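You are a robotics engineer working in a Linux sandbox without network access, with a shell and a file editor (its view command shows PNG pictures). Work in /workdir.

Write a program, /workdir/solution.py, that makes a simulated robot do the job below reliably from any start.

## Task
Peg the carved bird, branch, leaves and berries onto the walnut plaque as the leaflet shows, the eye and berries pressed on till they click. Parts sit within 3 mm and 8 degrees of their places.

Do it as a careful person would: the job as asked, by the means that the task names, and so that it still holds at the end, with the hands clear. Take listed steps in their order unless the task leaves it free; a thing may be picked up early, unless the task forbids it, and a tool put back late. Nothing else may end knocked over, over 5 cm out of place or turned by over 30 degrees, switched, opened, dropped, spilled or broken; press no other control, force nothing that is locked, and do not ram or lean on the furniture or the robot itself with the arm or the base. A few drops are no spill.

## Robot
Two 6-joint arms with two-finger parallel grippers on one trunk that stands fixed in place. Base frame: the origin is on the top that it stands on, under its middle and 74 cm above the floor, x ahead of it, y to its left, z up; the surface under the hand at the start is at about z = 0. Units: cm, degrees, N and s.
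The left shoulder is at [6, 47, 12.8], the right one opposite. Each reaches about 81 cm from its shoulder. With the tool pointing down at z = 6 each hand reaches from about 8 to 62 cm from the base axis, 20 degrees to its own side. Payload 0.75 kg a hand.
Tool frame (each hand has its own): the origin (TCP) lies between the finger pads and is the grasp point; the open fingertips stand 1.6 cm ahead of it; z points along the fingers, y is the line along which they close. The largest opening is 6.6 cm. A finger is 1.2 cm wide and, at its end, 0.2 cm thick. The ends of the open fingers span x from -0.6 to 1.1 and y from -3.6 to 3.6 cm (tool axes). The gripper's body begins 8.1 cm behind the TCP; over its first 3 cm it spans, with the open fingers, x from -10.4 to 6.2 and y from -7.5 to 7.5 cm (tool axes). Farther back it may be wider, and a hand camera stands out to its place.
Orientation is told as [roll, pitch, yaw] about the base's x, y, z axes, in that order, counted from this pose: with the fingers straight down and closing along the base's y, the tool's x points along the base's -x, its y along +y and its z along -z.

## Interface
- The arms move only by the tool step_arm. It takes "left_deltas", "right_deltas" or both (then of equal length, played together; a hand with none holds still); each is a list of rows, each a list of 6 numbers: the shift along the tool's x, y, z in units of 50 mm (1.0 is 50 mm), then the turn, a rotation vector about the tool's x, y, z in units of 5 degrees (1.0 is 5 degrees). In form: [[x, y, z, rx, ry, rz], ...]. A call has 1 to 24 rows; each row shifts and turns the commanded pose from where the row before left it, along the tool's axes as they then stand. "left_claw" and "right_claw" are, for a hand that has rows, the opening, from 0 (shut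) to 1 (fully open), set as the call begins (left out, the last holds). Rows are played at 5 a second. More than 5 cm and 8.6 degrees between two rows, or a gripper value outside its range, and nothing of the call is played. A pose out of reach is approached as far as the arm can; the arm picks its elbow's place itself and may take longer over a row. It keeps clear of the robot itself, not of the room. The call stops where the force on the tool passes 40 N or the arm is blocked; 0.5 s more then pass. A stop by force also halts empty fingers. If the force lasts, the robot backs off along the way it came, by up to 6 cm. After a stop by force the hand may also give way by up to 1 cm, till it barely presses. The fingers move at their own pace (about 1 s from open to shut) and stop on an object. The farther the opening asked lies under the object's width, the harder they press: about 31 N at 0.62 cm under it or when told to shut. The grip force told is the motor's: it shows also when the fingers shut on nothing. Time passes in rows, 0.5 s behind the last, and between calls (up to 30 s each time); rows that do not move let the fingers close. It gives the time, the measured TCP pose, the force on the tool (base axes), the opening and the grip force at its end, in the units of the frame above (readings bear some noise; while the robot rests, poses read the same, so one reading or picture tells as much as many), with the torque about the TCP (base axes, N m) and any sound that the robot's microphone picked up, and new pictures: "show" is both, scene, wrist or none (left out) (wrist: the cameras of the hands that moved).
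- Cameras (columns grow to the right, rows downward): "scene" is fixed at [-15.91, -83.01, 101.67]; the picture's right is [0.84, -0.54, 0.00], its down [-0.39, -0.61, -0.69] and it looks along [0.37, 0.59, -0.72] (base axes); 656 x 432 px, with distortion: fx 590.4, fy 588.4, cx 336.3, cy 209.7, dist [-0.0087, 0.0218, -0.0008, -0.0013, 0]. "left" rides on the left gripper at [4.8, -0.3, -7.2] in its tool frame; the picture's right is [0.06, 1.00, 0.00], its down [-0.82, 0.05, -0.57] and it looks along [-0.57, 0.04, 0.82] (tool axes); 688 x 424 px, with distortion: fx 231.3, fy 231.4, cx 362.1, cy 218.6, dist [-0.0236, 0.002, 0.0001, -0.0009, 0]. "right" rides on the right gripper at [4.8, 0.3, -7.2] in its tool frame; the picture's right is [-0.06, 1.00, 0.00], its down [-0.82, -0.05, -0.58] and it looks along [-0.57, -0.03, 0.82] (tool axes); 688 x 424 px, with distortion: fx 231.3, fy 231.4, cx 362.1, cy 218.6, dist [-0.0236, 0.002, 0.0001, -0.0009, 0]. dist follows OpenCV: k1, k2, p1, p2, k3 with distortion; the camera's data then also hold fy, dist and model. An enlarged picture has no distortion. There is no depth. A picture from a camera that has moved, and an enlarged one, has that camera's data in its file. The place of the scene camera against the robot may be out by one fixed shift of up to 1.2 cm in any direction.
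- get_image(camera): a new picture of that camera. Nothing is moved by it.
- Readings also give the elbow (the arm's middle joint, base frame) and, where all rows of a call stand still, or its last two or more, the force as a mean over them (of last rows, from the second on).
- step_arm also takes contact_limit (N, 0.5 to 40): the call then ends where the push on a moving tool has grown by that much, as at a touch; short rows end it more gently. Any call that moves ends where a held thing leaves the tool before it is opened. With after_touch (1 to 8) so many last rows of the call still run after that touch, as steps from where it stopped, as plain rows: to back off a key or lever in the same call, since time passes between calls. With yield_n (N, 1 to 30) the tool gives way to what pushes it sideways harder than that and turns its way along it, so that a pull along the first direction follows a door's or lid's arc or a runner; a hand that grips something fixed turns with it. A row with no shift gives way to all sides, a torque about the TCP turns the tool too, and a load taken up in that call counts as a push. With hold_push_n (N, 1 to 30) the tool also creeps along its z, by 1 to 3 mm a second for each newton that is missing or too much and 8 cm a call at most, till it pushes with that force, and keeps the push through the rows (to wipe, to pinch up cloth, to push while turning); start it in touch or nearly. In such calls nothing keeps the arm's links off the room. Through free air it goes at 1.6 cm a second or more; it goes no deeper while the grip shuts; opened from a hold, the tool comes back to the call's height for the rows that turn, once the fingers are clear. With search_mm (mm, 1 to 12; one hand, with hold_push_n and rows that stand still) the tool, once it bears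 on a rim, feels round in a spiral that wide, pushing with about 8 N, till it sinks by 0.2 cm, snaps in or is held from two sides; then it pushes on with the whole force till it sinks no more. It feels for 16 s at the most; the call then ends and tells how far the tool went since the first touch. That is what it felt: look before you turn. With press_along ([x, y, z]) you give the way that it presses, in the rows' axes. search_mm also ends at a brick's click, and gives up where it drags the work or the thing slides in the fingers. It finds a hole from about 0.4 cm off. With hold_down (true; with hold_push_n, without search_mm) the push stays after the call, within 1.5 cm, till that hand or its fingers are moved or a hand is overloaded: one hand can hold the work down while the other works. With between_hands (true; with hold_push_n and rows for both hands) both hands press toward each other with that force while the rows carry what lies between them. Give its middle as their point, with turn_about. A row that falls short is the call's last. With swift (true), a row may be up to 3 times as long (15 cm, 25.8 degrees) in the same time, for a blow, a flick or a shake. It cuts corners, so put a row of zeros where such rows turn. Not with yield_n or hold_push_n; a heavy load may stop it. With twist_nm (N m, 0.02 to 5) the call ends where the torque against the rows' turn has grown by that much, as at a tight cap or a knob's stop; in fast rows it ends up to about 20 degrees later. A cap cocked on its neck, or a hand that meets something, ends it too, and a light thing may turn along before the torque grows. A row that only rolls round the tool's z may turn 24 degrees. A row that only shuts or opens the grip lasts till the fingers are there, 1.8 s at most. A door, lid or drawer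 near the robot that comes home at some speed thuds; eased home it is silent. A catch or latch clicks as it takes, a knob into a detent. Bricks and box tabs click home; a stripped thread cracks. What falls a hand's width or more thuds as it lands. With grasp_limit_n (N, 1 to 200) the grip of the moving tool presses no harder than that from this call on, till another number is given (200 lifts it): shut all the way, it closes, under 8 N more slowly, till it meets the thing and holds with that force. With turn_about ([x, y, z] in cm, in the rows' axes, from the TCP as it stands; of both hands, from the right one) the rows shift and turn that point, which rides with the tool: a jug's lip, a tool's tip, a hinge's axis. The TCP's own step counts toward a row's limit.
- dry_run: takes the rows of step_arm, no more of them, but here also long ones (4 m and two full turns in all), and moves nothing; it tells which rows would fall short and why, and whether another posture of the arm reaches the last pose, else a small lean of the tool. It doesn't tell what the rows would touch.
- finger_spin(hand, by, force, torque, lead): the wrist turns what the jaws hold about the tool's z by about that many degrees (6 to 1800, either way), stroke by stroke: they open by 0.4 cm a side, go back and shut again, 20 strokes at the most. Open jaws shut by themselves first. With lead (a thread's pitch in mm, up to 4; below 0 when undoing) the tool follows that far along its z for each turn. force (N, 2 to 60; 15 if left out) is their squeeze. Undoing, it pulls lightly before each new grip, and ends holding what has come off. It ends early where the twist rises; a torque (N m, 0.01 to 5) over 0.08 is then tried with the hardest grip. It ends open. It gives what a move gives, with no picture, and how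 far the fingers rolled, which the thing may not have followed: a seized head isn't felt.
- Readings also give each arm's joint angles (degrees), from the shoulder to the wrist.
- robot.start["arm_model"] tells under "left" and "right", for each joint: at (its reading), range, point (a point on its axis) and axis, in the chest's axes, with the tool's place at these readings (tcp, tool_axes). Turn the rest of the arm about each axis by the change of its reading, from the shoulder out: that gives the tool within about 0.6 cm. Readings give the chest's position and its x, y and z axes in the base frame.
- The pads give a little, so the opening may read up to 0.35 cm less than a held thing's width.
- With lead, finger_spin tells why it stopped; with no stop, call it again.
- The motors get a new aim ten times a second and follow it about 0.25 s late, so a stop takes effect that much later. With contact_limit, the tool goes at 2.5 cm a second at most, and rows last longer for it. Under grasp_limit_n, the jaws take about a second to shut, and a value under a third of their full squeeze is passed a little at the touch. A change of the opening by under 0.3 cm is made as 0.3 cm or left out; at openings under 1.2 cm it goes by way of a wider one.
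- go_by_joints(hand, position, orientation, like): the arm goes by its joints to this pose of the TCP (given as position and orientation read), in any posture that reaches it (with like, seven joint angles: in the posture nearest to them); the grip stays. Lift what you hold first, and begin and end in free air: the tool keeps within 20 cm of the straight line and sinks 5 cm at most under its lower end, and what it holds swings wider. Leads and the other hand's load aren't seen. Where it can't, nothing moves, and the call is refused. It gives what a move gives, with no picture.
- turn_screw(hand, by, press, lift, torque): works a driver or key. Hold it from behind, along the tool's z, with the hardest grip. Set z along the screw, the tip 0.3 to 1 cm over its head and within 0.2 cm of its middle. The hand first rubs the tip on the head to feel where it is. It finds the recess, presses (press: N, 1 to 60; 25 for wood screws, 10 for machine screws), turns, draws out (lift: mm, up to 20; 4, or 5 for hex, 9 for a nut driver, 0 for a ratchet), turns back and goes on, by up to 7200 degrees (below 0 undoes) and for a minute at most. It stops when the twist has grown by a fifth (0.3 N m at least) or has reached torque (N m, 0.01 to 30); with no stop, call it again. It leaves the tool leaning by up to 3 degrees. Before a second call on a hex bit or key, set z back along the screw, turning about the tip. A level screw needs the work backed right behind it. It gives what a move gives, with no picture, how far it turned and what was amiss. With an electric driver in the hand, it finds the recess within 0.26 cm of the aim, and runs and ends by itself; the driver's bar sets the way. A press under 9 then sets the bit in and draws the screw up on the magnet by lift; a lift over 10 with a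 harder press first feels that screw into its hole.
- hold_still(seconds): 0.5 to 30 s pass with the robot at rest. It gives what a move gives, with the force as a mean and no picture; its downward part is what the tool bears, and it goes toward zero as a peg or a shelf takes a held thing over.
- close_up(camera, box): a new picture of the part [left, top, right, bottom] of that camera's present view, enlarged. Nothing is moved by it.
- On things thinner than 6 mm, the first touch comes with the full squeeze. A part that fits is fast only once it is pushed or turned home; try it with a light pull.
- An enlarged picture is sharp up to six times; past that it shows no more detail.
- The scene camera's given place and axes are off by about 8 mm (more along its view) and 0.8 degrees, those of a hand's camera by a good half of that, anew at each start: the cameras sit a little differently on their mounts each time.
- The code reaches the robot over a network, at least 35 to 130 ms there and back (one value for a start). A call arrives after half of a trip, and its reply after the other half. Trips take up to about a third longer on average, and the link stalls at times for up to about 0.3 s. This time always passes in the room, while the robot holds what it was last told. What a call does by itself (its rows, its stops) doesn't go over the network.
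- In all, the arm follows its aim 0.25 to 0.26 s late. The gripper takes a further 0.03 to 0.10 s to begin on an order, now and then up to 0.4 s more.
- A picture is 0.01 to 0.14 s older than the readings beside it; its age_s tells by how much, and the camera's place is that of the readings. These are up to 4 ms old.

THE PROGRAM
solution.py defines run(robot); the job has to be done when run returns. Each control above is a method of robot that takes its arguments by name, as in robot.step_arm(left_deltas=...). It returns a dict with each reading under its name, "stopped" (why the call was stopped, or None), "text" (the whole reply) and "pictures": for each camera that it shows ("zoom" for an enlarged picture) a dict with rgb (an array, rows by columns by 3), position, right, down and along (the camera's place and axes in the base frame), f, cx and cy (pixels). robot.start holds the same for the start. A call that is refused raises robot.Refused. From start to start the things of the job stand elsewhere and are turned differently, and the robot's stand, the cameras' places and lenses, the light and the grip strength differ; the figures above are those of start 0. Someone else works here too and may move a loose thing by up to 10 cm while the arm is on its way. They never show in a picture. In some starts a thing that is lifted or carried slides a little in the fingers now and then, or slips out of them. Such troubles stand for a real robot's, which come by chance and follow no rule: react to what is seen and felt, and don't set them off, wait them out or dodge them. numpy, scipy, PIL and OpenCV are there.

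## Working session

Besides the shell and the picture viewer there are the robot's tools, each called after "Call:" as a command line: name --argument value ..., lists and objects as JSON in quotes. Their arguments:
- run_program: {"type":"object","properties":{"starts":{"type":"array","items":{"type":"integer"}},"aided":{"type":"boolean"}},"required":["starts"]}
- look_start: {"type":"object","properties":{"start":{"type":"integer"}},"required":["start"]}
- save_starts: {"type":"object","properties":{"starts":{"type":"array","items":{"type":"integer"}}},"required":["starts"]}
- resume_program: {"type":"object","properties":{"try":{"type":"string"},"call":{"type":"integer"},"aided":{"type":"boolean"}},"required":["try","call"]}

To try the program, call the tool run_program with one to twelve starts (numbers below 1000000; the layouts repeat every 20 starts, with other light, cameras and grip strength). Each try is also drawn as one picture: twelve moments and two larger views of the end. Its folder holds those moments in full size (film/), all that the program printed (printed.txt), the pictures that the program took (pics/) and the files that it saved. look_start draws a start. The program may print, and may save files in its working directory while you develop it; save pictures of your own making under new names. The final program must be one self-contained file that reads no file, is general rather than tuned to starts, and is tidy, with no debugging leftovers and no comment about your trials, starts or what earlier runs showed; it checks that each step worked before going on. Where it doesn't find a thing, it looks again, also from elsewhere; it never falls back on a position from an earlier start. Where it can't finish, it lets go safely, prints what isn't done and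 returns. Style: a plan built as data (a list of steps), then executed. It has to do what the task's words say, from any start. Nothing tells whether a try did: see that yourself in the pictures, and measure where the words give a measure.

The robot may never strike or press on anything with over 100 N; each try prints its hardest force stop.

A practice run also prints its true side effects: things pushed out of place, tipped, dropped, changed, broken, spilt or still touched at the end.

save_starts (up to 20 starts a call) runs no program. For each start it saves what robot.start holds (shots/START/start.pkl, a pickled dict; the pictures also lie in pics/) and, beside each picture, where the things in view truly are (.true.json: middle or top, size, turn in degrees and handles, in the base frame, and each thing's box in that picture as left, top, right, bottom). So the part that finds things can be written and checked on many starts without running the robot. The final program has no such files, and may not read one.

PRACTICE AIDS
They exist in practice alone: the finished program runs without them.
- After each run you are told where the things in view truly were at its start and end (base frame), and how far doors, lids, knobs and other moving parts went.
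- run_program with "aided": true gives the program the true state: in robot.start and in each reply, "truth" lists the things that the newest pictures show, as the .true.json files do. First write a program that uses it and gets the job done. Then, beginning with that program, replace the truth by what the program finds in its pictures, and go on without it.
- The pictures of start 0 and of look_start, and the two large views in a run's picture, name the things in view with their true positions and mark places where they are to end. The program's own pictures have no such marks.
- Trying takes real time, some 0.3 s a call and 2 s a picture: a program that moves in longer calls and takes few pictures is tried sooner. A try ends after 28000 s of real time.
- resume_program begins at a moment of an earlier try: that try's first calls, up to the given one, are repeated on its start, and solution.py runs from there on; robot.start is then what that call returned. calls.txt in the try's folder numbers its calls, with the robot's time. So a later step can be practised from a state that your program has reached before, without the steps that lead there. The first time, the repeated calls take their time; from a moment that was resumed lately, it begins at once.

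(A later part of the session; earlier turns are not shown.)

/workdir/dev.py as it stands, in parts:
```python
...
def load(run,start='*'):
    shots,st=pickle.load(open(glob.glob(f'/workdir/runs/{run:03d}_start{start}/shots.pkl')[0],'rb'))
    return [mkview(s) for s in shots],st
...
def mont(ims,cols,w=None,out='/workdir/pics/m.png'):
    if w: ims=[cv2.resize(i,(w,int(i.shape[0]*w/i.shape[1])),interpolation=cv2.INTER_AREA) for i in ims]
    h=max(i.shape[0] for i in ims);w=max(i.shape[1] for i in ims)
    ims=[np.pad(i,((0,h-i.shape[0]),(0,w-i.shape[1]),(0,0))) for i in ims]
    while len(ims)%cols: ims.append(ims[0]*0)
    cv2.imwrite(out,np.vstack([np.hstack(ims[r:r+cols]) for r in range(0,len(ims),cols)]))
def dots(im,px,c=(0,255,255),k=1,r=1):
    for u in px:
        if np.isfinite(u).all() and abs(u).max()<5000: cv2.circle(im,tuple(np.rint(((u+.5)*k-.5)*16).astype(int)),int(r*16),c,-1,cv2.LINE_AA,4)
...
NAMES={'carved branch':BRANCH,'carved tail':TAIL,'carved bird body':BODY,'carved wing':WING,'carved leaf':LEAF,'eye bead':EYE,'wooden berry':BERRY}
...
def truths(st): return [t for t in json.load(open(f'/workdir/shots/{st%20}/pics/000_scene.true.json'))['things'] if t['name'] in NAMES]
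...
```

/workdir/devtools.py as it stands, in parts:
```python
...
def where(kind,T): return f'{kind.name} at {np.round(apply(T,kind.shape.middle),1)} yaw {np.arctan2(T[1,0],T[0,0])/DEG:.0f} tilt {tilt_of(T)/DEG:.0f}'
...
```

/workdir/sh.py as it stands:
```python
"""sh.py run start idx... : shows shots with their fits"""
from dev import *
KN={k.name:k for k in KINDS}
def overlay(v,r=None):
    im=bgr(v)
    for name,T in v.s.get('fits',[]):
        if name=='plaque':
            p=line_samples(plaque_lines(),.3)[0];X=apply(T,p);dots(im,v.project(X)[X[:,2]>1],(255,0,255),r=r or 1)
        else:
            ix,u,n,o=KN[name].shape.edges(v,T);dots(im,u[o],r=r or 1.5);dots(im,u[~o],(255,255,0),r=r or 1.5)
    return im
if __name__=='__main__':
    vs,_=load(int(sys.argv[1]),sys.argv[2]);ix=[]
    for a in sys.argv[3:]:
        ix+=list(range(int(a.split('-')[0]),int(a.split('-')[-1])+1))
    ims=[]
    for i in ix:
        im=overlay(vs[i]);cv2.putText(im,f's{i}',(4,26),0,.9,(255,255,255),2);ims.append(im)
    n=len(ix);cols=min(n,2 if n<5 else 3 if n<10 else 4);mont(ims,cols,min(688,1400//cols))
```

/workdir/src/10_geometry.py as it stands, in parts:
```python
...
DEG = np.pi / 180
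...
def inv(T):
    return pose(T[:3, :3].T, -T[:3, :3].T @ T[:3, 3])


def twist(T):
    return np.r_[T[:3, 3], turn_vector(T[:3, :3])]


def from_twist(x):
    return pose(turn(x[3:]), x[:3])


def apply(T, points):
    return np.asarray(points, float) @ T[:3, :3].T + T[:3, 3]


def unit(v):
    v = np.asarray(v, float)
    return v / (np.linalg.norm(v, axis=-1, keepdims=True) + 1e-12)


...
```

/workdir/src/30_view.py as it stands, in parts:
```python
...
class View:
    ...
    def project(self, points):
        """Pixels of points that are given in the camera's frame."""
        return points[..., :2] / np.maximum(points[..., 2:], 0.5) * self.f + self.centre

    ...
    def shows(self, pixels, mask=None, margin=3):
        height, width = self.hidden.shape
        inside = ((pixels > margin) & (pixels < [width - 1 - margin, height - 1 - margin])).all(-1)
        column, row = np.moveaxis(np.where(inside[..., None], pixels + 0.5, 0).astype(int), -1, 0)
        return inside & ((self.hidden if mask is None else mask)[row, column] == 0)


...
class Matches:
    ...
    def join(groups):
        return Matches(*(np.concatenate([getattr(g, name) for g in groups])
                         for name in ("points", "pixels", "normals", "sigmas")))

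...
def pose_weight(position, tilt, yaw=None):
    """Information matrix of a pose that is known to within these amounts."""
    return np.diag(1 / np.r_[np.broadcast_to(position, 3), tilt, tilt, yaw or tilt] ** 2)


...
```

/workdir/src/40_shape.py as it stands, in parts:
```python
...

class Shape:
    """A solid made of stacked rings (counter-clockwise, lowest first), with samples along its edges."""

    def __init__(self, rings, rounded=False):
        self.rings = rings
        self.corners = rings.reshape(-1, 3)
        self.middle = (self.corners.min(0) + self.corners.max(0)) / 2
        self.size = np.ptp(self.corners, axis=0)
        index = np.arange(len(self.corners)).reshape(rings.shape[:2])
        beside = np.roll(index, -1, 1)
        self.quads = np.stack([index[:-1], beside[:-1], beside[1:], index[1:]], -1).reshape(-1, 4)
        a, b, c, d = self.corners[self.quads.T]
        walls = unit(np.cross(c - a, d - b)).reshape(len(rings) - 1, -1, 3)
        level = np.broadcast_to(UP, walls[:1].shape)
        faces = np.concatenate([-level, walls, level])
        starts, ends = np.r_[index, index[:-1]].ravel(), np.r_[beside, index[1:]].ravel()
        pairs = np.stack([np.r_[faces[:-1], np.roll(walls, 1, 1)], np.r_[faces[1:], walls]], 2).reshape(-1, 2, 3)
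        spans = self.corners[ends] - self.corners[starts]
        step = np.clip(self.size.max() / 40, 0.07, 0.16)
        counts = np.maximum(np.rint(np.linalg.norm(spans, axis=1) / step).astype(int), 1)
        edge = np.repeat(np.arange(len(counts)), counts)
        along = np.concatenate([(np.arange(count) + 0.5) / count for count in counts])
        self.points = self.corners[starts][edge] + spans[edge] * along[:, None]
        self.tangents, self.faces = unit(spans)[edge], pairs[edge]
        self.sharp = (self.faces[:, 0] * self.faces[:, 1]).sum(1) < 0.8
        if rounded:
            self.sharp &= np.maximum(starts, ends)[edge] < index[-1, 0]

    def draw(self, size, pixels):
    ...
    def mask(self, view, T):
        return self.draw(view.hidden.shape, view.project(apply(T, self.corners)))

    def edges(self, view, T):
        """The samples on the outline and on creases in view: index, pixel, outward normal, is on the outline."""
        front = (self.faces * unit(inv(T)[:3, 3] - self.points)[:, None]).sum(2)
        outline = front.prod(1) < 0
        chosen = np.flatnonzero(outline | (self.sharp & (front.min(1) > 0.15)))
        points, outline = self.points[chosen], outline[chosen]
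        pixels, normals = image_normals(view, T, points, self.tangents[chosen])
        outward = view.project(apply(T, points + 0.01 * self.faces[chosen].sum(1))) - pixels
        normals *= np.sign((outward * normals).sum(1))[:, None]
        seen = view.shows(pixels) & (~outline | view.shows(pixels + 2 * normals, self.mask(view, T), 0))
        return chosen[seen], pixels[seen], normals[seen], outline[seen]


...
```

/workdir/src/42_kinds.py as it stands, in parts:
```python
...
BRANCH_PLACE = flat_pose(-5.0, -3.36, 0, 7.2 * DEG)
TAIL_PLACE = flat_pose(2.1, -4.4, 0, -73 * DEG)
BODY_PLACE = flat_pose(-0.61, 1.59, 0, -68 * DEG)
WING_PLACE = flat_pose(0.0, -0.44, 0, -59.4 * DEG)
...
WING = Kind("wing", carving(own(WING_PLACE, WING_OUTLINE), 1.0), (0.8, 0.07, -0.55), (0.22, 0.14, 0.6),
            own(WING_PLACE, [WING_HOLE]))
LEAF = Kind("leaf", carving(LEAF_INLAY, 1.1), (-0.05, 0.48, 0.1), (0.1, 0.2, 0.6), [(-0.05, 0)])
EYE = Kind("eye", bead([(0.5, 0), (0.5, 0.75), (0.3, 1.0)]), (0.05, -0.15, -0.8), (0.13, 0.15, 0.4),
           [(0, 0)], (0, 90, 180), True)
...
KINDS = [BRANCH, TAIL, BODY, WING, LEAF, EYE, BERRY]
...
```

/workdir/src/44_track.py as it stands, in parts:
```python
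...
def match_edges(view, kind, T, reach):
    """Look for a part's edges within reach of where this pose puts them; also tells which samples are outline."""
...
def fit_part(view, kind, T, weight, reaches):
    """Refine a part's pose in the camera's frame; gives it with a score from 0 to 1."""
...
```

```bash
cd /workdir && python3 sh.py 24 10 68 69 70 72 74 78 82 87 88 89 90 91
```

```text
(no output)
```

View /workdir/pics/m.png

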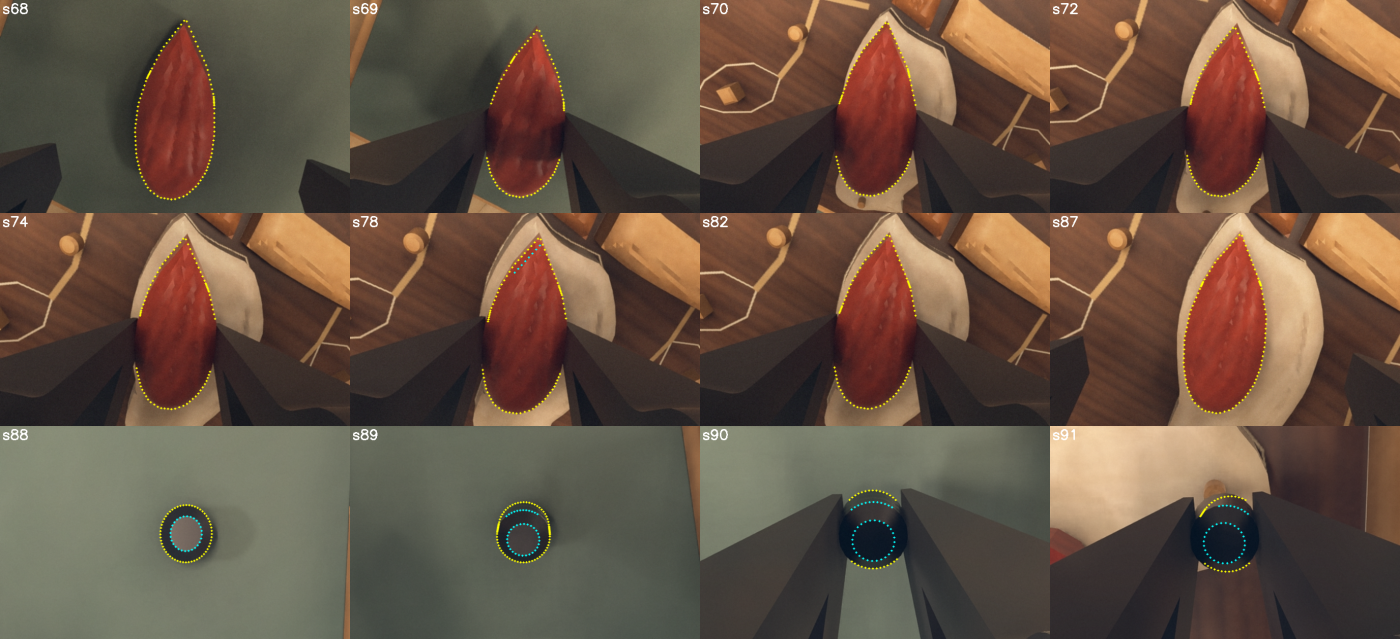

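```bash
cd /workdir && cat > t1.py <<'E'
from dev import *
PL={'branch':BRANCH_PLACE,'tail':TAIL_PLACE,'body':BODY_PLACE,'wing':WING_PLACE}
seen=set()
for t in truths(0):
    k=NAMES[t['name']]
    if k in seen: continue
    seen.add(k)
    c=apply(PL.get(k.name,np.eye(4)),k.shape.corners)
    print(k.name,t['size'],np.ptp(c,axis=0),(c.min(0)+c.max(0))/2)
for k in ('carved wing','carved leaf','carved tail'):
  print(k,np.mean([t['centre'][2]-t['foot_top_z'][0] for s in range(20) for t in truths(s) if t['name']==k and t['tilt']==0]),set(tuple(t['size']) for s in range(20) for t in truths(s) if t['name']==k))
vs,_=load(24,10)
for i in (88,89,90,91,103,121,141):
    v=vs[i];n,T=v.s['fits'][0];m=cv2.erode(EYE.shape.mask(v,T),np.ones((7,7)))>v.hidden
    t=v.tones[m]-v.mat
    print(i,np.percentile(t,[10,50,90],axis=0).T.round(2).tolist(),v.rgb[m].mean(0),v.mat)
ims=[cv2.resize(np.clip(overlay(vs[i],1)*1.5,0,255).astype('u1'),None,fx=1,fy=1) for i in (91,103,121,141)]
mont(ims,2)
E
python3 t1.py
```

```text
branch [11.4, 3.5, 1.6] [11.438  3.506  1.48 ] [-5.553 -3.831  0.74 ]
body [6.4, 9.1, 2.3] [6.393 9.081 1.48 ] [-0.917  2.877  0.74 ]
tail [3.9, 5.0, 1.5] [3.908 4.905 1.35 ] [ 2.323 -4.384  0.675]
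wing [3.3, 5.2, 1.4] [3.212 5.129 1.25 ] [ 0.142 -0.534  0.625]
leaf [4.9, 2.3, 1.5] [4.91  2.188 1.35 ] [0.    0.    0.675]
eye [1.0, 1.0, 1.0] [1. 1. 1.] [0.  0.  0.5]
berry [1.6, 1.6, 1.6] [1.6  1.6  1.59] [0.    0.    0.795]
carved wing 0.6999999999999998 {(3.3, 5.2, 1.4)}
carved leaf 0.7999999999999998 {(4.9, 2.3, 1.5)}
carved tail 0.8000000000000002 {(3.9, 5.0, 1.5)}
88 [[-0.01, 0.1, 0.14], [-0.26, -0.16, -0.06], [-0.95, -0.75, -0.15]] [77.328 71.774 70.281] [-0.032  0.148  4.905]
89 [[-0.05, 0.1, 0.13], [-0.25, -0.14, -0.09], [-0.85, -0.5, -0.35]] [52.004 50.047 51.317] [-0.044  0.123  4.615]
90 [[-0.39, -0.16, 0.11], [-0.5, -0.39, -0.07], [-1.44, -1.25, -0.55]] [33.582 38.507 44.501] [-0.035  0.142  4.836]
91 [[-0.37, -0.14, 0.17], [-0.5, -0.39, -0.16], [-1.4, -1.25, -0.87]] [30.475 33.418 41.156] [-0.035  0.142  4.836]
103 [[-0.19, 0.07, 0.18], [-0.45, -0.24, -0.13], [-1.4, -1.07, -0.84]] [34.241 31.78  33.721] [-0.01   0.186  4.736]
121 [[-0.51, 0.06, 0.12], [-0.52, -0.29, -0.18], [-1.42, -1.02, -0.78]] [36.187 35.11  38.815] [-0.008  0.198  4.754]
141 [[-0.46, 0.06, 0.13], [-0.52, -0.27, -0.17], [-1.55, -1.13, -0.92]] [31.598 30.314 33.36 ] [-0.007  0.193  4.771]Traceback (most recent call last):
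  File "/workdir/t1.py", line 17, in <module>
    ims=[cv2.resize(np.clip(overlay(vs[i],1)*1.5,0,255).astype('u1'),None,fx=1,fy=1) for i in (91,103,121,141)]
                            ^^^^^^^
NameError: name 'overlay' is not defined
```

```bash
cd /workdir && python3 sh.py 24 10 69 74 84 87
```

```text
(no output)
```

View /workdir/pics/m.png

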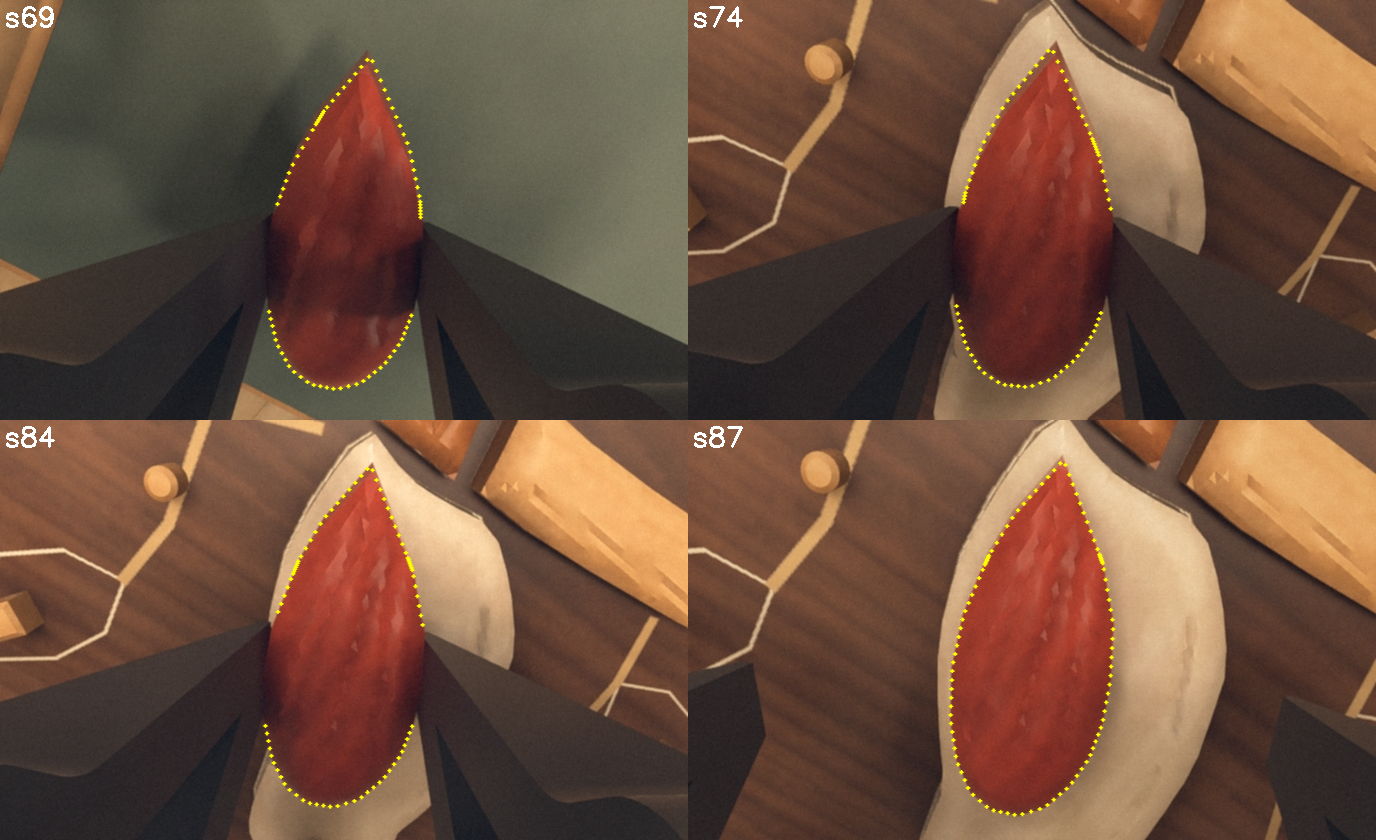

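```bash
cd /workdir && python3 - <<'E'
def sub(f,a,b,n=1):
    s=open(f).read();assert a in s,(f,a);open(f,'w').write(s.replace(a,b,n))
sub('src/40_shape.py','''        if rounded:
            self.sharp &= np.maximum(starts, ends)[edge] < index[-1, 0]
''','''        self.glossy = rounded & (self.faces[..., 2] < 0.01)
        if rounded:
            self.sharp &= np.maximum(starts, ends)[edge] < index[-1, 0]
''')
sub('src/40_shape.py','''        """The samples on the outline and on creases in view: index, pixel, outward normal, is on the outline."""
        front = (self.faces * unit(inv(T)[:3, 3] - self.points)[:, None]).sum(2)
        outline = front.prod(1) < 0
        chosen = np.flatnonzero(outline | (self.sharp & (front.min(1) > 0.15)))
        points, outline = self.points[chosen], outline[chosen]
''','''        """The samples on the outline and on creases in view: index, pixel, outward normal, is on the outline.

        A wall that is seen at a grazing angle mirrors its surroundings, so its crease counts as the outline.
        """
        front = (self.faces * unit(inv(T)[:3, 3] - self.points)[:, None]).sum(2)
        shown = (front > GRAZING * self.glossy).sum(1)
        outermost = front.prod(1) < 0
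        chosen = np.flatnonzero((outermost & (shown == 1)) | (self.sharp & (shown > 0) & (
            np.where(self.glossy, 1, front).min(1) > 0.15)))
        points, outline = self.points[chosen], shown[chosen] == 1
''')
sub('src/40_shape.py','(~outline | view.shows(','(~outermost[chosen] | view.shows(')
sub('src/40_shape.py','class Shape:','GRAZING = 0.22\n\n\nclass Shape:')
sub('src/42_kinds.py','(0.05, -0.15, -0.8), (0.13, 0.15, 0.4)','(0.0, -0.25, -0.95), (0.2, 0.16, 0.45)')
E
cat > ev.py <<'E'
from dev import *
import re,dev
KN={k.name:k for k in KINDS}
def tracks(run,st):
    vs,_=load(run,st);out=[]
    for l in open(glob.glob(f'runs/{run:03d}_start{st}/printed.txt')[0]):
        m=re.match(r'\[\d+ s(\d+) \d+s\] track (\w+) (\S+) \[(.*)\]mm \[(.*)\]deg',l)
        if m:
            v=vs[int(m[1])];x=np.r_[np.array(m[4].split(),float)/10,np.array(m[5].split(),float)*DEG]
            out.append((int(m[1]),v,KN[m[2]],v.s['fits'][0][1],v.s['fits'][0][1]@inv(from_twist(x)),float(m[3])))
    return vs,out
def tw(T): x=twist(T);return f'{np.round(x[:3]*10,1)} {np.round(x[3:]/DEG,1)}'
RE=(0.5,0.35,0.25,0.15,0.1,0.06)
if __name__=='__main__':
  vs,tr=tracks(24,10)
  for G in (0,0.22,0.32):
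    dev.GRAZING=G;print('G',G)
    first=None
    for i,v,k,fit,prior,sc in tr:
        if i>176: break
        inhand=v.s['opening']<6 and v.tag!='verify'
        if inhand:
            if first is None: first=prior
            R=(inv(v.s['fingers'])@first)[:3,:3];A=np.kron(np.eye(2),R)
            W=A.T@np.diag(1/np.r_[.3,.3,.3,.05*DEG,5*DEG,5*DEG]**2)@A
            T,s=fit_part(v,k,first,W,RE)
            print(f'  {i} {k.name} {s:.2f} {tw(inv(first)@T)}') if k is WING or k is EYE or G==.22 else 0
        else:
            first=None
            if v.tag=='verify':
                T,s=fit_part(v,k,prior,pose_weight(.15,.05*DEG,2*DEG),RE);print(f'{i} VERIFY {k.name} {s:.2f} {tw(inv(prior)@T)}')
E
python3 ev.py
```

```text
G 0
48 VERIFY branch 0.80 [0.4 0.3 0.2] [0.  0.  0.3]
57 VERIFY tail 0.49 [0.  0.1 1.1] [ 0.  -0.  -0.2]
66 VERIFY body 0.79 [0.4 0.2 0.8] [-0.  -0.  -0.1]
  69 wing 0.83 [-0.4 -0.  -0.4] [-0.   0.2 -0.1]
  70 wing 0.85 [-0.6 -0.  -1.1] [ 0.   0.2 -0.1]
  72 wing 0.81 [-0.6 -0.  -1.1] [ 0.  -0.2 -0.1]
  74 wing 0.79 [-0.7 -0.  -1.1] [ 0.   0.1 -0.1]
  76 wing 0.80 [-0.6 -0.  -1. ] [ 0.  -0.1 -0.2]
  78 wing 0.69 [-2.1 -0.1 -1.5] [-0.   6.6 -2. ]
  80 wing 0.78 [-2.3 -0.1 -1.8] [ 0.   7.6 -1.9]
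  82 wing 0.76 [-1.6 -0.  -0.8] [ 0.   4.5 -1.5]
  84 wing 0.81 [-1.5 -0.  -0.7] [ 0.   4.3 -1.6]
87 VERIFY wing 0.88 [-0.8 -0.4 -1.1] [ 0.   0.  -0.9]
  90 eye 1.00 [-0.6 -0.2  0.6] [-0.2 -0.1 -0.9]
  91 eye 0.86 [ 2.9 -0.2 -5.9] [-0.1 -9.7 -0.9]
155 VERIFY leaf 0.97 [ 0.1 -0.6  0.8] [ 0.  -0.  -0.3]
164 VERIFY leaf 0.87 [-0.7  0.6  0.7] [-0.  -0.  -0.7]
176 VERIFY berry 0.95 [ 0.2 -0.2 -0. ] [ 0.  -0.  -0.5]
G 0.22
  42 branch 0.70 [-0.2 -3.4 -0.5] [-1.7 -0.8 -9.1]
  43 branch 0.14 [-0.   2.1  0.1] [-0.4  0.7 -2.3]
  45 branch 0.29 [-0.1 -1.8 -0.3] [-1.4  0.1 -7.4]
48 VERIFY branch 0.80 [0.4 0.3 0.2] [0.  0.  0.3]
  51 tail 0.92 [ 0.  -0.4 -0.4] [0.  0.7 0.1]
  52 tail 0.74 [ 0.2 -0.3 -0.6] [ 0.  -0.4  0.1]
  54 tail 0.72 [ 0.2 -0.3 -0.5] [ 0.  -0.3  0.2]
57 VERIFY tail 0.49 [0.  0.1 1.1] [ 0.  -0.  -0.2]
  60 body 0.86 [-0.  -0.2 -0.1] [ 0.  -0.1 -0.5]
  61 body 0.88 [-0.  -0.2 -0.2] [ 0.  -0.  -0.5]
  63 body 0.87 [-0.  -0.2 -0.2] [ 0.  -0.1 -0.5]
66 VERIFY body 0.86 [0.1 0.3 0.7] [-0. -0. -0.]
  69 wing 0.78 [-0.3 -0.2 -0.6] [ 0.   2.1 -0.9]
  70 wing 0.65 [-0.  -0.1 -1.1] [ 0.   4.1 -0. ]
  72 wing 0.70 [-0.1  0.1 -0.8] [-0.   1.5  0.8]
  74 wing 0.93 [-0.8 -0.  -1.3] [-0.   0.3 -0.2]
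  76 wing 0.96 [-0.9 -0.  -1.3] [-0.   0.4 -0.2]
  78 wing 0.94 [-1.6 -0.1 -0.8] [ 0.   4.9 -1.8]
  80 wing 0.96 [-1.6 -0.1 -0.9] [ 0.   5.  -1.8]
  82 wing 0.89 [-1.5 -0.1 -0.7] [ 0.   4.6 -1.8]
  84 wing 0.76 [-1.   0.  -0.3] [ 0.   5.6 -1.2]
87 VERIFY wing 0.93 [-0.3 -0.3 -0.5] [ 0.   0.  -0.4]
  90 eye 1.00 [-0.6 -0.2  0.6] [-0.2 -0.1 -0.9]
  91 eye 0.86 [ 2.9 -0.2 -5.9] [-0.1 -9.7 -0.9]
  149 leaf 0.99 [-0.3  0.1 -0.1] [ 0.   0.2 -0.1]
  150 leaf 0.97 [-0.3  0.1  0.2] [ 0.1  0.4 -0.3]
  152 leaf 0.96 [-0.3  0.   0.3] [ 0.1 -0.4 -0.4]
155 VERIFY leaf 0.97 [ 0.1 -0.6  0.8] [ 0.  -0.  -0.3]
  158 leaf 0.85 [ 0.3 -0.1 -0.3] [-0.  -0.2  0. ]
  159 leaf 0.86 [ 0.  -0.1 -0.1] [-0.  -0.2  0. ]
  161 leaf 0.83 [ 0.1 -0.1 -0.1] [ 0.  -0.4 -0. ]
164 VERIFY leaf 0.89 [-0.8  0.6  0.8] [ 0.  -0.  -0.7]
  170 berry 0.94 [ 0.4 -0.1 -0.7] [ 0.  -0.3 -1. ]
  171 berry 0.84 [ 0.5 -0.  -1.1] [ 0.   0.  -0.8]
  173 berry 0.91 [ 0.4 -0.  -0.8] [ 0.  -0.  -0.4]
176 VERIFY berry 0.95 [ 0.2 -0.2 -0. ] [ 0.  -0.  -0.5]
G 0.32
48 VERIFY branch 0.80 [0.4 0.3 0.2] [0.  0.  0.3]
57 VERIFY tail 0.48 [0.1 0.1 1.2] [ 0.  -0.  -0.2]
66 VERIFY body 0.86 [0.1 0.3 0.7] [-0. -0. -0.]
  69 wing 0.78 [-0.3 -0.2 -0.6] [ 0.   2.1 -0.9]
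  70 wing 0.65 [-0.  -0.1 -1.1] [ 0.   4.1 -0. ]
  72 wing 0.70 [-0.1  0.1 -0.8] [-0.   1.5  0.8]
  74 wing 0.93 [-0.8 -0.  -1.3] [-0.   0.3 -0.2]
  76 wing 0.96 [-0.9 -0.  -1.3] [-0.   0.4 -0.2]
  78 wing 0.94 [-1.6 -0.1 -0.8] [ 0.   4.9 -1.8]
  80 wing 0.96 [-1.6 -0.1 -0.9] [ 0.   5.  -1.8]
  82 wing 0.89 [-1.5 -0.1 -0.7] [ 0.   4.6 -1.8]
  84 wing 0.76 [-1.   0.  -0.3] [ 0.   5.6 -1.2]
87 VERIFY wing 0.93 [-0.3 -0.3 -0.5] [ 0.   0.  -0.4]
  90 eye 1.00 [-0.6 -0.2  0.6] [-0.2 -0.1 -0.9]
  91 eye 0.86 [ 2.9 -0.2 -5.9] [-0.1 -9.7 -0.9]
155 VERIFY leaf 0.97 [ 0.1 -0.6  0.8] [ 0.  -0.  -0.3]
164 VERIFY leaf 0.88 [-0.9  0.6  0.9] [-0.  -0.  -0.6]
176 VERIFY berry 0.95 [ 0.2 -0.2 -0. ] [ 0.  -0.  -0.5]
```

```bash
cd /workdir && cat > t1.py <<'E'
from ev import *
vs,tr=tracks(24,10);D={t[0]:t for t in tr}
ims=[]
for i,j,W in ((72,69,0),(54,51,0),(57,57,1),(91,90,0)):
    _,v,k,fit,prior,sc=D[i];first=D[j][4]
    T,s=fit_part(v,k,first,pose_weight(.15,.05*DEG,2*DEG) if W else np.diag(1/np.r_[.3,.3,.3,.05*DEG,5*DEG,5*DEG]**2),RE)
    im=np.clip(bgr(v)*1.3,0,255).astype('u1');m,o=match_edges(v,k,T,.06)
    dots(im,v.project(apply(T,m.points)),r=1.2);dots(im,m.pixels[np.isfinite(m.sigmas)],(255,0,0),r=1.2)
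    ims.append(im)
mont(ims,2)
E
python3 t1.py
```

```text
(no output)
```

View /workdir/pics/m.png

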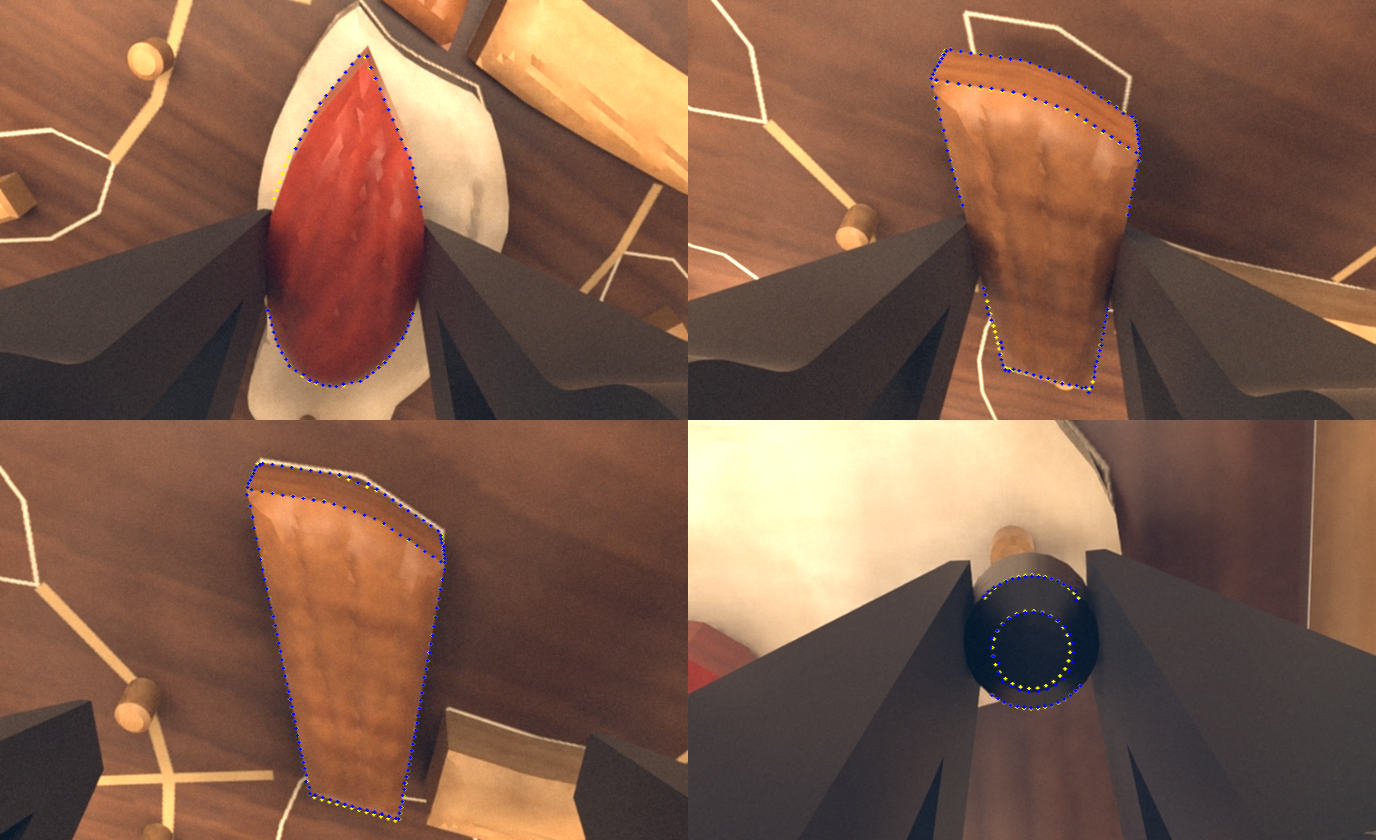

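```bash
cd /workdir && awk '/^\[58[6-9]|^\[59[0-9]|^\[6[012][0-9] /' runs/024_start10/printed.txt | cut -c1-120 | sed 's/s174//' | head -46; python3 - <<'E'
from dev import *
for st in range(20):
    print(st,'; '.join(f"{NAMES[t['name']].name[:4]} {t['centre'][0]:.1f},{t['centre'][1]:.0f},{t['centre'][2]} y{t['yaw']:.0f}"+(f" t{t['tilt']}" if t['tilt'] else '') for t in truths(st) if t['tilt'] or t['foot_top_z'][0]<1.1 or t['centre'][0]>50.5))
E
```

```text
[586  663s] plaque 0.92 [0.8 0.2 0.8]mm [-0.5  0.2 -0. ]deg
[586  663s]    steer [-2.   1.7 -9.5] [ 0.9  0.3 -0.5] [ 8.1 18.9 -1.3] lag [ 0.3 -2.7  0.4 -0.  -0.   0.1]
[587  664s]    steer [-0.6  0.8 -9.8] [ 0.8  0.4 -0.7] [-1.  -3.1 -5.9] lag [ 0.3 -2.5  0.2  0.   0.1  0.3]
[588  665s]    steer [ -0.    0.5 -10.6] [ 0.8  0.4 -0.8] [-1.5 -6.8 -6.5] lag [ 0.3 -2.4  0.2  0.   0.   0.4]
[589  666s]    steer [  0.8  -1.1 -10.3] [ 0.4  0.3 -0.5] [ 9.  22.7  1.3] lag [ 0.1 -2.6  0.9  0.1 -0.5  0.3]
[590  666s]    steer [ 0.8 -0.3 -7.4] [ 0.5  0.2 -0.4] [ 9.  25.5  1.9] lag [ 0.1 -2.6  0.8  0.1 -0.5  0.2]
[591  667s]    steer [ 0.3 -0.3 -7.1] [ 0.4  0.3 -0.4] [ 9.4 23.4  3.1] lag [ 0.1 -2.5  1.   0.1 -0.6  0.2]
[592  668s]    steer [ 0.2 -0.3 -6.8] [ 0.3  0.3 -0.3] [ 8.3 21.4  3.6] lag [ 0.1 -2.4  1.   0.1 -0.7  0. ]
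[593  669s]    steer [ 0.2 -0.3 -6.8] [ 0.2  0.3 -0.3] [ 8.2 21.5  5.4] lag [ 0.1 -2.3  1.2  0.1 -0.9  0.1]
[594  670s] entered berry 1 0.68 [ 0.2 -0.4 -6.8] [ 8.8 22.5  6.4]
[594  670s]    steer [ 0.   0.  -6.8] [0. 0. 0.] [ 8.8 22.5  6.4] lag [ 0.1 -2.   1.   0.  -0.7  0. ]
[595  670s]    steer [-0.   0.  -6.8] [-0.2  0.1 -0. ] [ 8.3 21.1  6.4] lag [ 0.  -1.7  0.9  0.1 -0.6  0. ]
[596  671s]    steer [-0.   0.  -6.7] [-0.3  0.1 -0. ] [ 7.1 20.   8.6] lag [ 0.1 -1.6  1.   0.  -0.8  0. ]
[597  672s]    steer [-0.  -0.  -6.7] [-0.4  0.1 -0. ] [ 6.8 18.5  8.7] lag [ 0.1 -1.4  1.   0.  -0.8  0. ]
[598  673s]    steer [ 0.1 -0.2 -6.6] [-0.5  0.2 -0. ] [ 5.7 17.5 10.9] lag [ 0.1 -1.2  1.   0.  -0.9  0. ]
[599  674s]    steer [ 0.  -0.6 -6.3] [-0.7  0.2 -0. ] [ 6.3 17.4 11.2] lag [ 0.  -1.2  1.2  0.  -1.   0. ]
[600  675s]    steer [-0.2 -0.6 -6.2] [-1.   0.3 -0. ] [ 6.4 15.8 11.6] lag [ 0.1 -0.9  1.  -0.1 -0.8  0. ]
[601  675s]    steer [-0.1 -0.9 -5.9] [-1.1  0.4 -0. ] [ 6.1 15.6 12.6] lag [ 0.  -0.9  1.4  0.  -1.1 -0. ]
[602  676s]    steer [-0.1 -1.  -5.9] [-1.4  0.4 -0.1] [ 5.4 15.5 13.4] lag [ 0.  -0.6  1.3 -0.1 -0.9  0. ]
[603  677s]    steer [ 0.2 -0.3 -2.2] [-1.   0.3 -0.1] [-3.2 -5.8  1.3] lag [ 0.  -0.4  0.6 -0.1 -0.1  0.1]
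[604  678s]    steer [ 0.2 -0.1 -0.9] [-1.   0.3  0. ] [2.9 7.  5.8] lag [ 0.  -0.4  0.7 -0.1 -0.2 -0. ]
[605  679s]    steer [ 0.1 -0.2 -0.3] [-1.   0.3  0. ] [ 5.1 11.8 10.9] lag [ 0.  -0.4  0.9 -0.1 -0.4 -0.1]
[606  680s]    steer [ 0.1 -0.2 -0.2] [-1.   0.3  0. ] [ 0.2  2.4 11.1] lag [ 0.  -0.3  1.2 -0.1 -0.8 -0.1]
[607  680s]    steer [ 0.1 -0.2 -0.1] [-1.1  0.2 -0.1] [ 0.7  5.6 12.9] lag [ 0.  -0.2  1.4 -0.2 -1.   0. ]
[608  681s]    steer [-0.  -0.4  0.2] [-1.2  0.3 -0.1] [ 3.3  9.  16. ] lag [-0.  -0.1  1.5 -0.1 -1.1 -0. ]
[609  682s]    steer [-0.2 -0.3  0.8] [-1.1  0.4 -0.2] [ -7.7 -17.8   7.7] lag [-0.   0.4  0.8 -0.1 -0.3  0.1]
[610  683s]    steer [-0.2 -0.4  0.9] [-0.9  0.4  0. ] [ -7.8 -18.5   7.7] lag [-0.   0.7  0.6 -0.  -0.2  0. ]
[611  684s]    steer [-0.1 -0.3  0.9] [-0.8  0.3  0.1] [ -4.7 -11.5  11.7] lag [-0.   0.7  1.1 -0.1 -0.6 -0.1]
[612  684s]    steer [-0.1 -0.3  0.9] [-0.8  0.3  0.1] [-1.9 -3.9 16. ] lag [-0.   0.7  1.4 -0.1 -1.  -0.1]
[613  685s] REPLY None ['heard: snap']
[613  685s]    steer [ 0.  -0.3  2.3] [-0.9  0.4  0.1] [ 3.1  9.7 20.9] lag [-0.1  0.8  1.4 -0.  -1.  -0.1]
[614  686s]    steer [ 0.2 -0.4  4. ] [-1.1  0.4  0. ] [ 4.  12.  21.3] lag [-0.1  1.   1.1 -0.1 -0.7 -0. ]
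[615  687s]    steer [ 0.2 -0.6  3.9] [-1.2  0.4 -0.1] [ 3.2 10.  22. ] lag [-0.1  1.1  1.2 -0.1 -0.8  0.1]
[616  688s]    steer [ 0.2 -0.6  3.9] [-1.2  0.4 -0.1] [ -5.8 -13.2  16. ] lag [-0.1  1.7  0.5 -0.2 -0.   0.1]
[617  689s]    steer [ 0.1 -0.6  4. ] [-0.8  0.3  0. ] [ -8.6 -19.8  15.4] lag [-0.1  1.9  0.6 -0.2 -0.1  0.1]
[618  689s]    steer [ 0.1 -0.6  4. ] [-0.7  0.2 -0.1] [ 0.3  2.1 21.4] lag [-0.1  1.7  1.2 -0.2 -0.7  0.1]
[619  690s]    steer [ 0.1 -0.7  4.1] [-0.7  0.2 -0.2] [-1.1  4.4 25.7] lag [-0.2  1.7  1.6 -0.2 -1.1  0.2]
[620  691s]    steer [ 0.1 -0.7  4.1] [-0.7  0.2 -0.2] [ 1.4  6.2 28.6] lag [-0.2  1.7  2.  -0.2 -1.5  0.2]
[621  692s]    steer [ 0.1 -0.9  4.1] [-0.9  0.3 -0.2] [ 1.4 10.7 31.4] lag [-0.2  2.   1.9 -0.2 -1.4  0.1]
[622  693s]    steer [ 0.1 -0.9  4. ] [-1.2  0.4 -0.2] [ 2.9 12.5 33. ] lag [-0.2  2.3  1.8 -0.2 -1.2  0.1]
[623  694s]    steer [ 0.1 -1.   4. ] [-1.2  0.4 -0.2] [ -6.1 -11.6  27.6] lag [-0.2  2.8  1.2 -0.2 -0.5  0.2]
[624  694s]    steer [ 0.1 -1.   4. ] [-1.2  0.4 -0.2] [ -9.8 -20.9  22.3] lag [-0.3  3.3  0.5 -0.3  0.2  0.3]
[625  695s]    steer [-0. -1.  4.] [-0.9  0.3 -0.3] [ -8.2 -16.5  26.7] lag [-0.3  3.6  0.5 -0.3  0.3  0.5]
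[626  696s]    steer [-0.  -1.1  4. ] [-0.9  0.3 -0.3] [ -6.5 -11.7  30. ] lag [-0.3  3.5  1.  -0.3 -0.1  0.5]
[627  697s] pushed -0.4 [ 1.2  7.7 36.1] 0
0 tail 31.7,39,0.8 y-74 t180; leaf 17.5,-32,0.8 y-14
1 body 18.9,22,2.1 y-76 t13; tail 29.1,37,1.4 y-112 t33; leaf 16.4,-30,0.8 y-53; leaf 17.2,-12,0.8 y163
2 body 14.8,6,1.2 y94; wing 51.1,28,1.9 y67; leaf 15.8,-17,0.8 y129; leaf 16.5,-6,0.8 y-72 t180; berr 50.7,-17,2.0 y-101
3 body 16.0,20,1.8 y101 t8; leaf 17.5,-8,0.8 y64; leaf 16.6,-21,0.8 y-66 t180; leaf 17.2,-27,0.8 y-169; eye 51.1,14,1.7 y39
4 body 16.1,17,1.2 y140; leaf 18.8,-8,1.5 y13 t19
5 body 18.7,19,1.9 y-9 t18; leaf 18.6,-7,0.8 y-96; leaf 16.6,-31,0.8 y-64 t180
6 leaf 16.1,-32,0.8 y177; leaf 18.7,-16,1.5 y-15 t19; leaf 17.3,-27,0.8 y-99
7 body 15.7,4,1.7 y-149 t10; leaf 15.0,-29,0.8 y132; eye 50.7,17,1.7 y-13; berr 56.6,-27,0.8 y-68 t90
8 tail 30.1,37,1.7 y-20 t18; leaf 15.4,-29,0.8 y-64; berr 54.1,-32,0.8 y-91 t88
9 tail 17.7,32,0.8 y27 t180; leaf 18.0,-5,1.4 y33 t40; leaf 15.4,-16,0.8 y-125
10 leaf 18.5,-10,0.8 y130; leaf 18.7,-24,0.8 y-66
11 body 15.6,8,1.2 y99; leaf 18.3,-8,0.8 y-84; leaf 16.6,-31,0.8 y-154; leaf 18.5,-20,0.8 y-67; eye 50.6,1,1.7 y-67
12 leaf 18.8,-9,0.8 y-85; leaf 15.8,-24,0.8 y50 t180
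13 body 15.7,7,1.2 y-116; leaf 16.4,-35,0.8 y-75; berr 47.4,-37,0.8 y0 t90
14 body 16.1,7,1.2 y-166; leaf 19.1,-32,1.4 y-62 t29; leaf 17.3,-20,0.8 y4; leaf 17.0,-13,0.8 y83 t180; berr 53.2,-30,0.8 y119
15 tail 26.4,37,1.6 y-169 t23; leaf 16.4,-27,0.8 y129; leaf 16.6,-34,0.8 y112; berr 50.7,-30,2.0 y-11
16 body 15.9,14,1.8 y-127 t7; leaf 17.2,-33,0.8 y-91; leaf 17.4,-9,1.1 y130 t90; leaf 18.4,-21,1.2 y90 t90
17 leaf 19.3,-33,1.6 y9 t23; leaf 15.6,-17,0.8 y65; leaf 17.3,-23,0.8 y-72 t180
18 tail 24.9,38,1.5 y105 t19; leaf 18.2,-6,0.8 y-86; leaf 15.8,-15,0.8 y-97 t180; berr 51.0,-28,2.0 y134
19 tail 19.2,33,1.6 y101 t23; leaf 18.0,-6,0.8 y141; berr 51.9,-34,2.0 y-167
```

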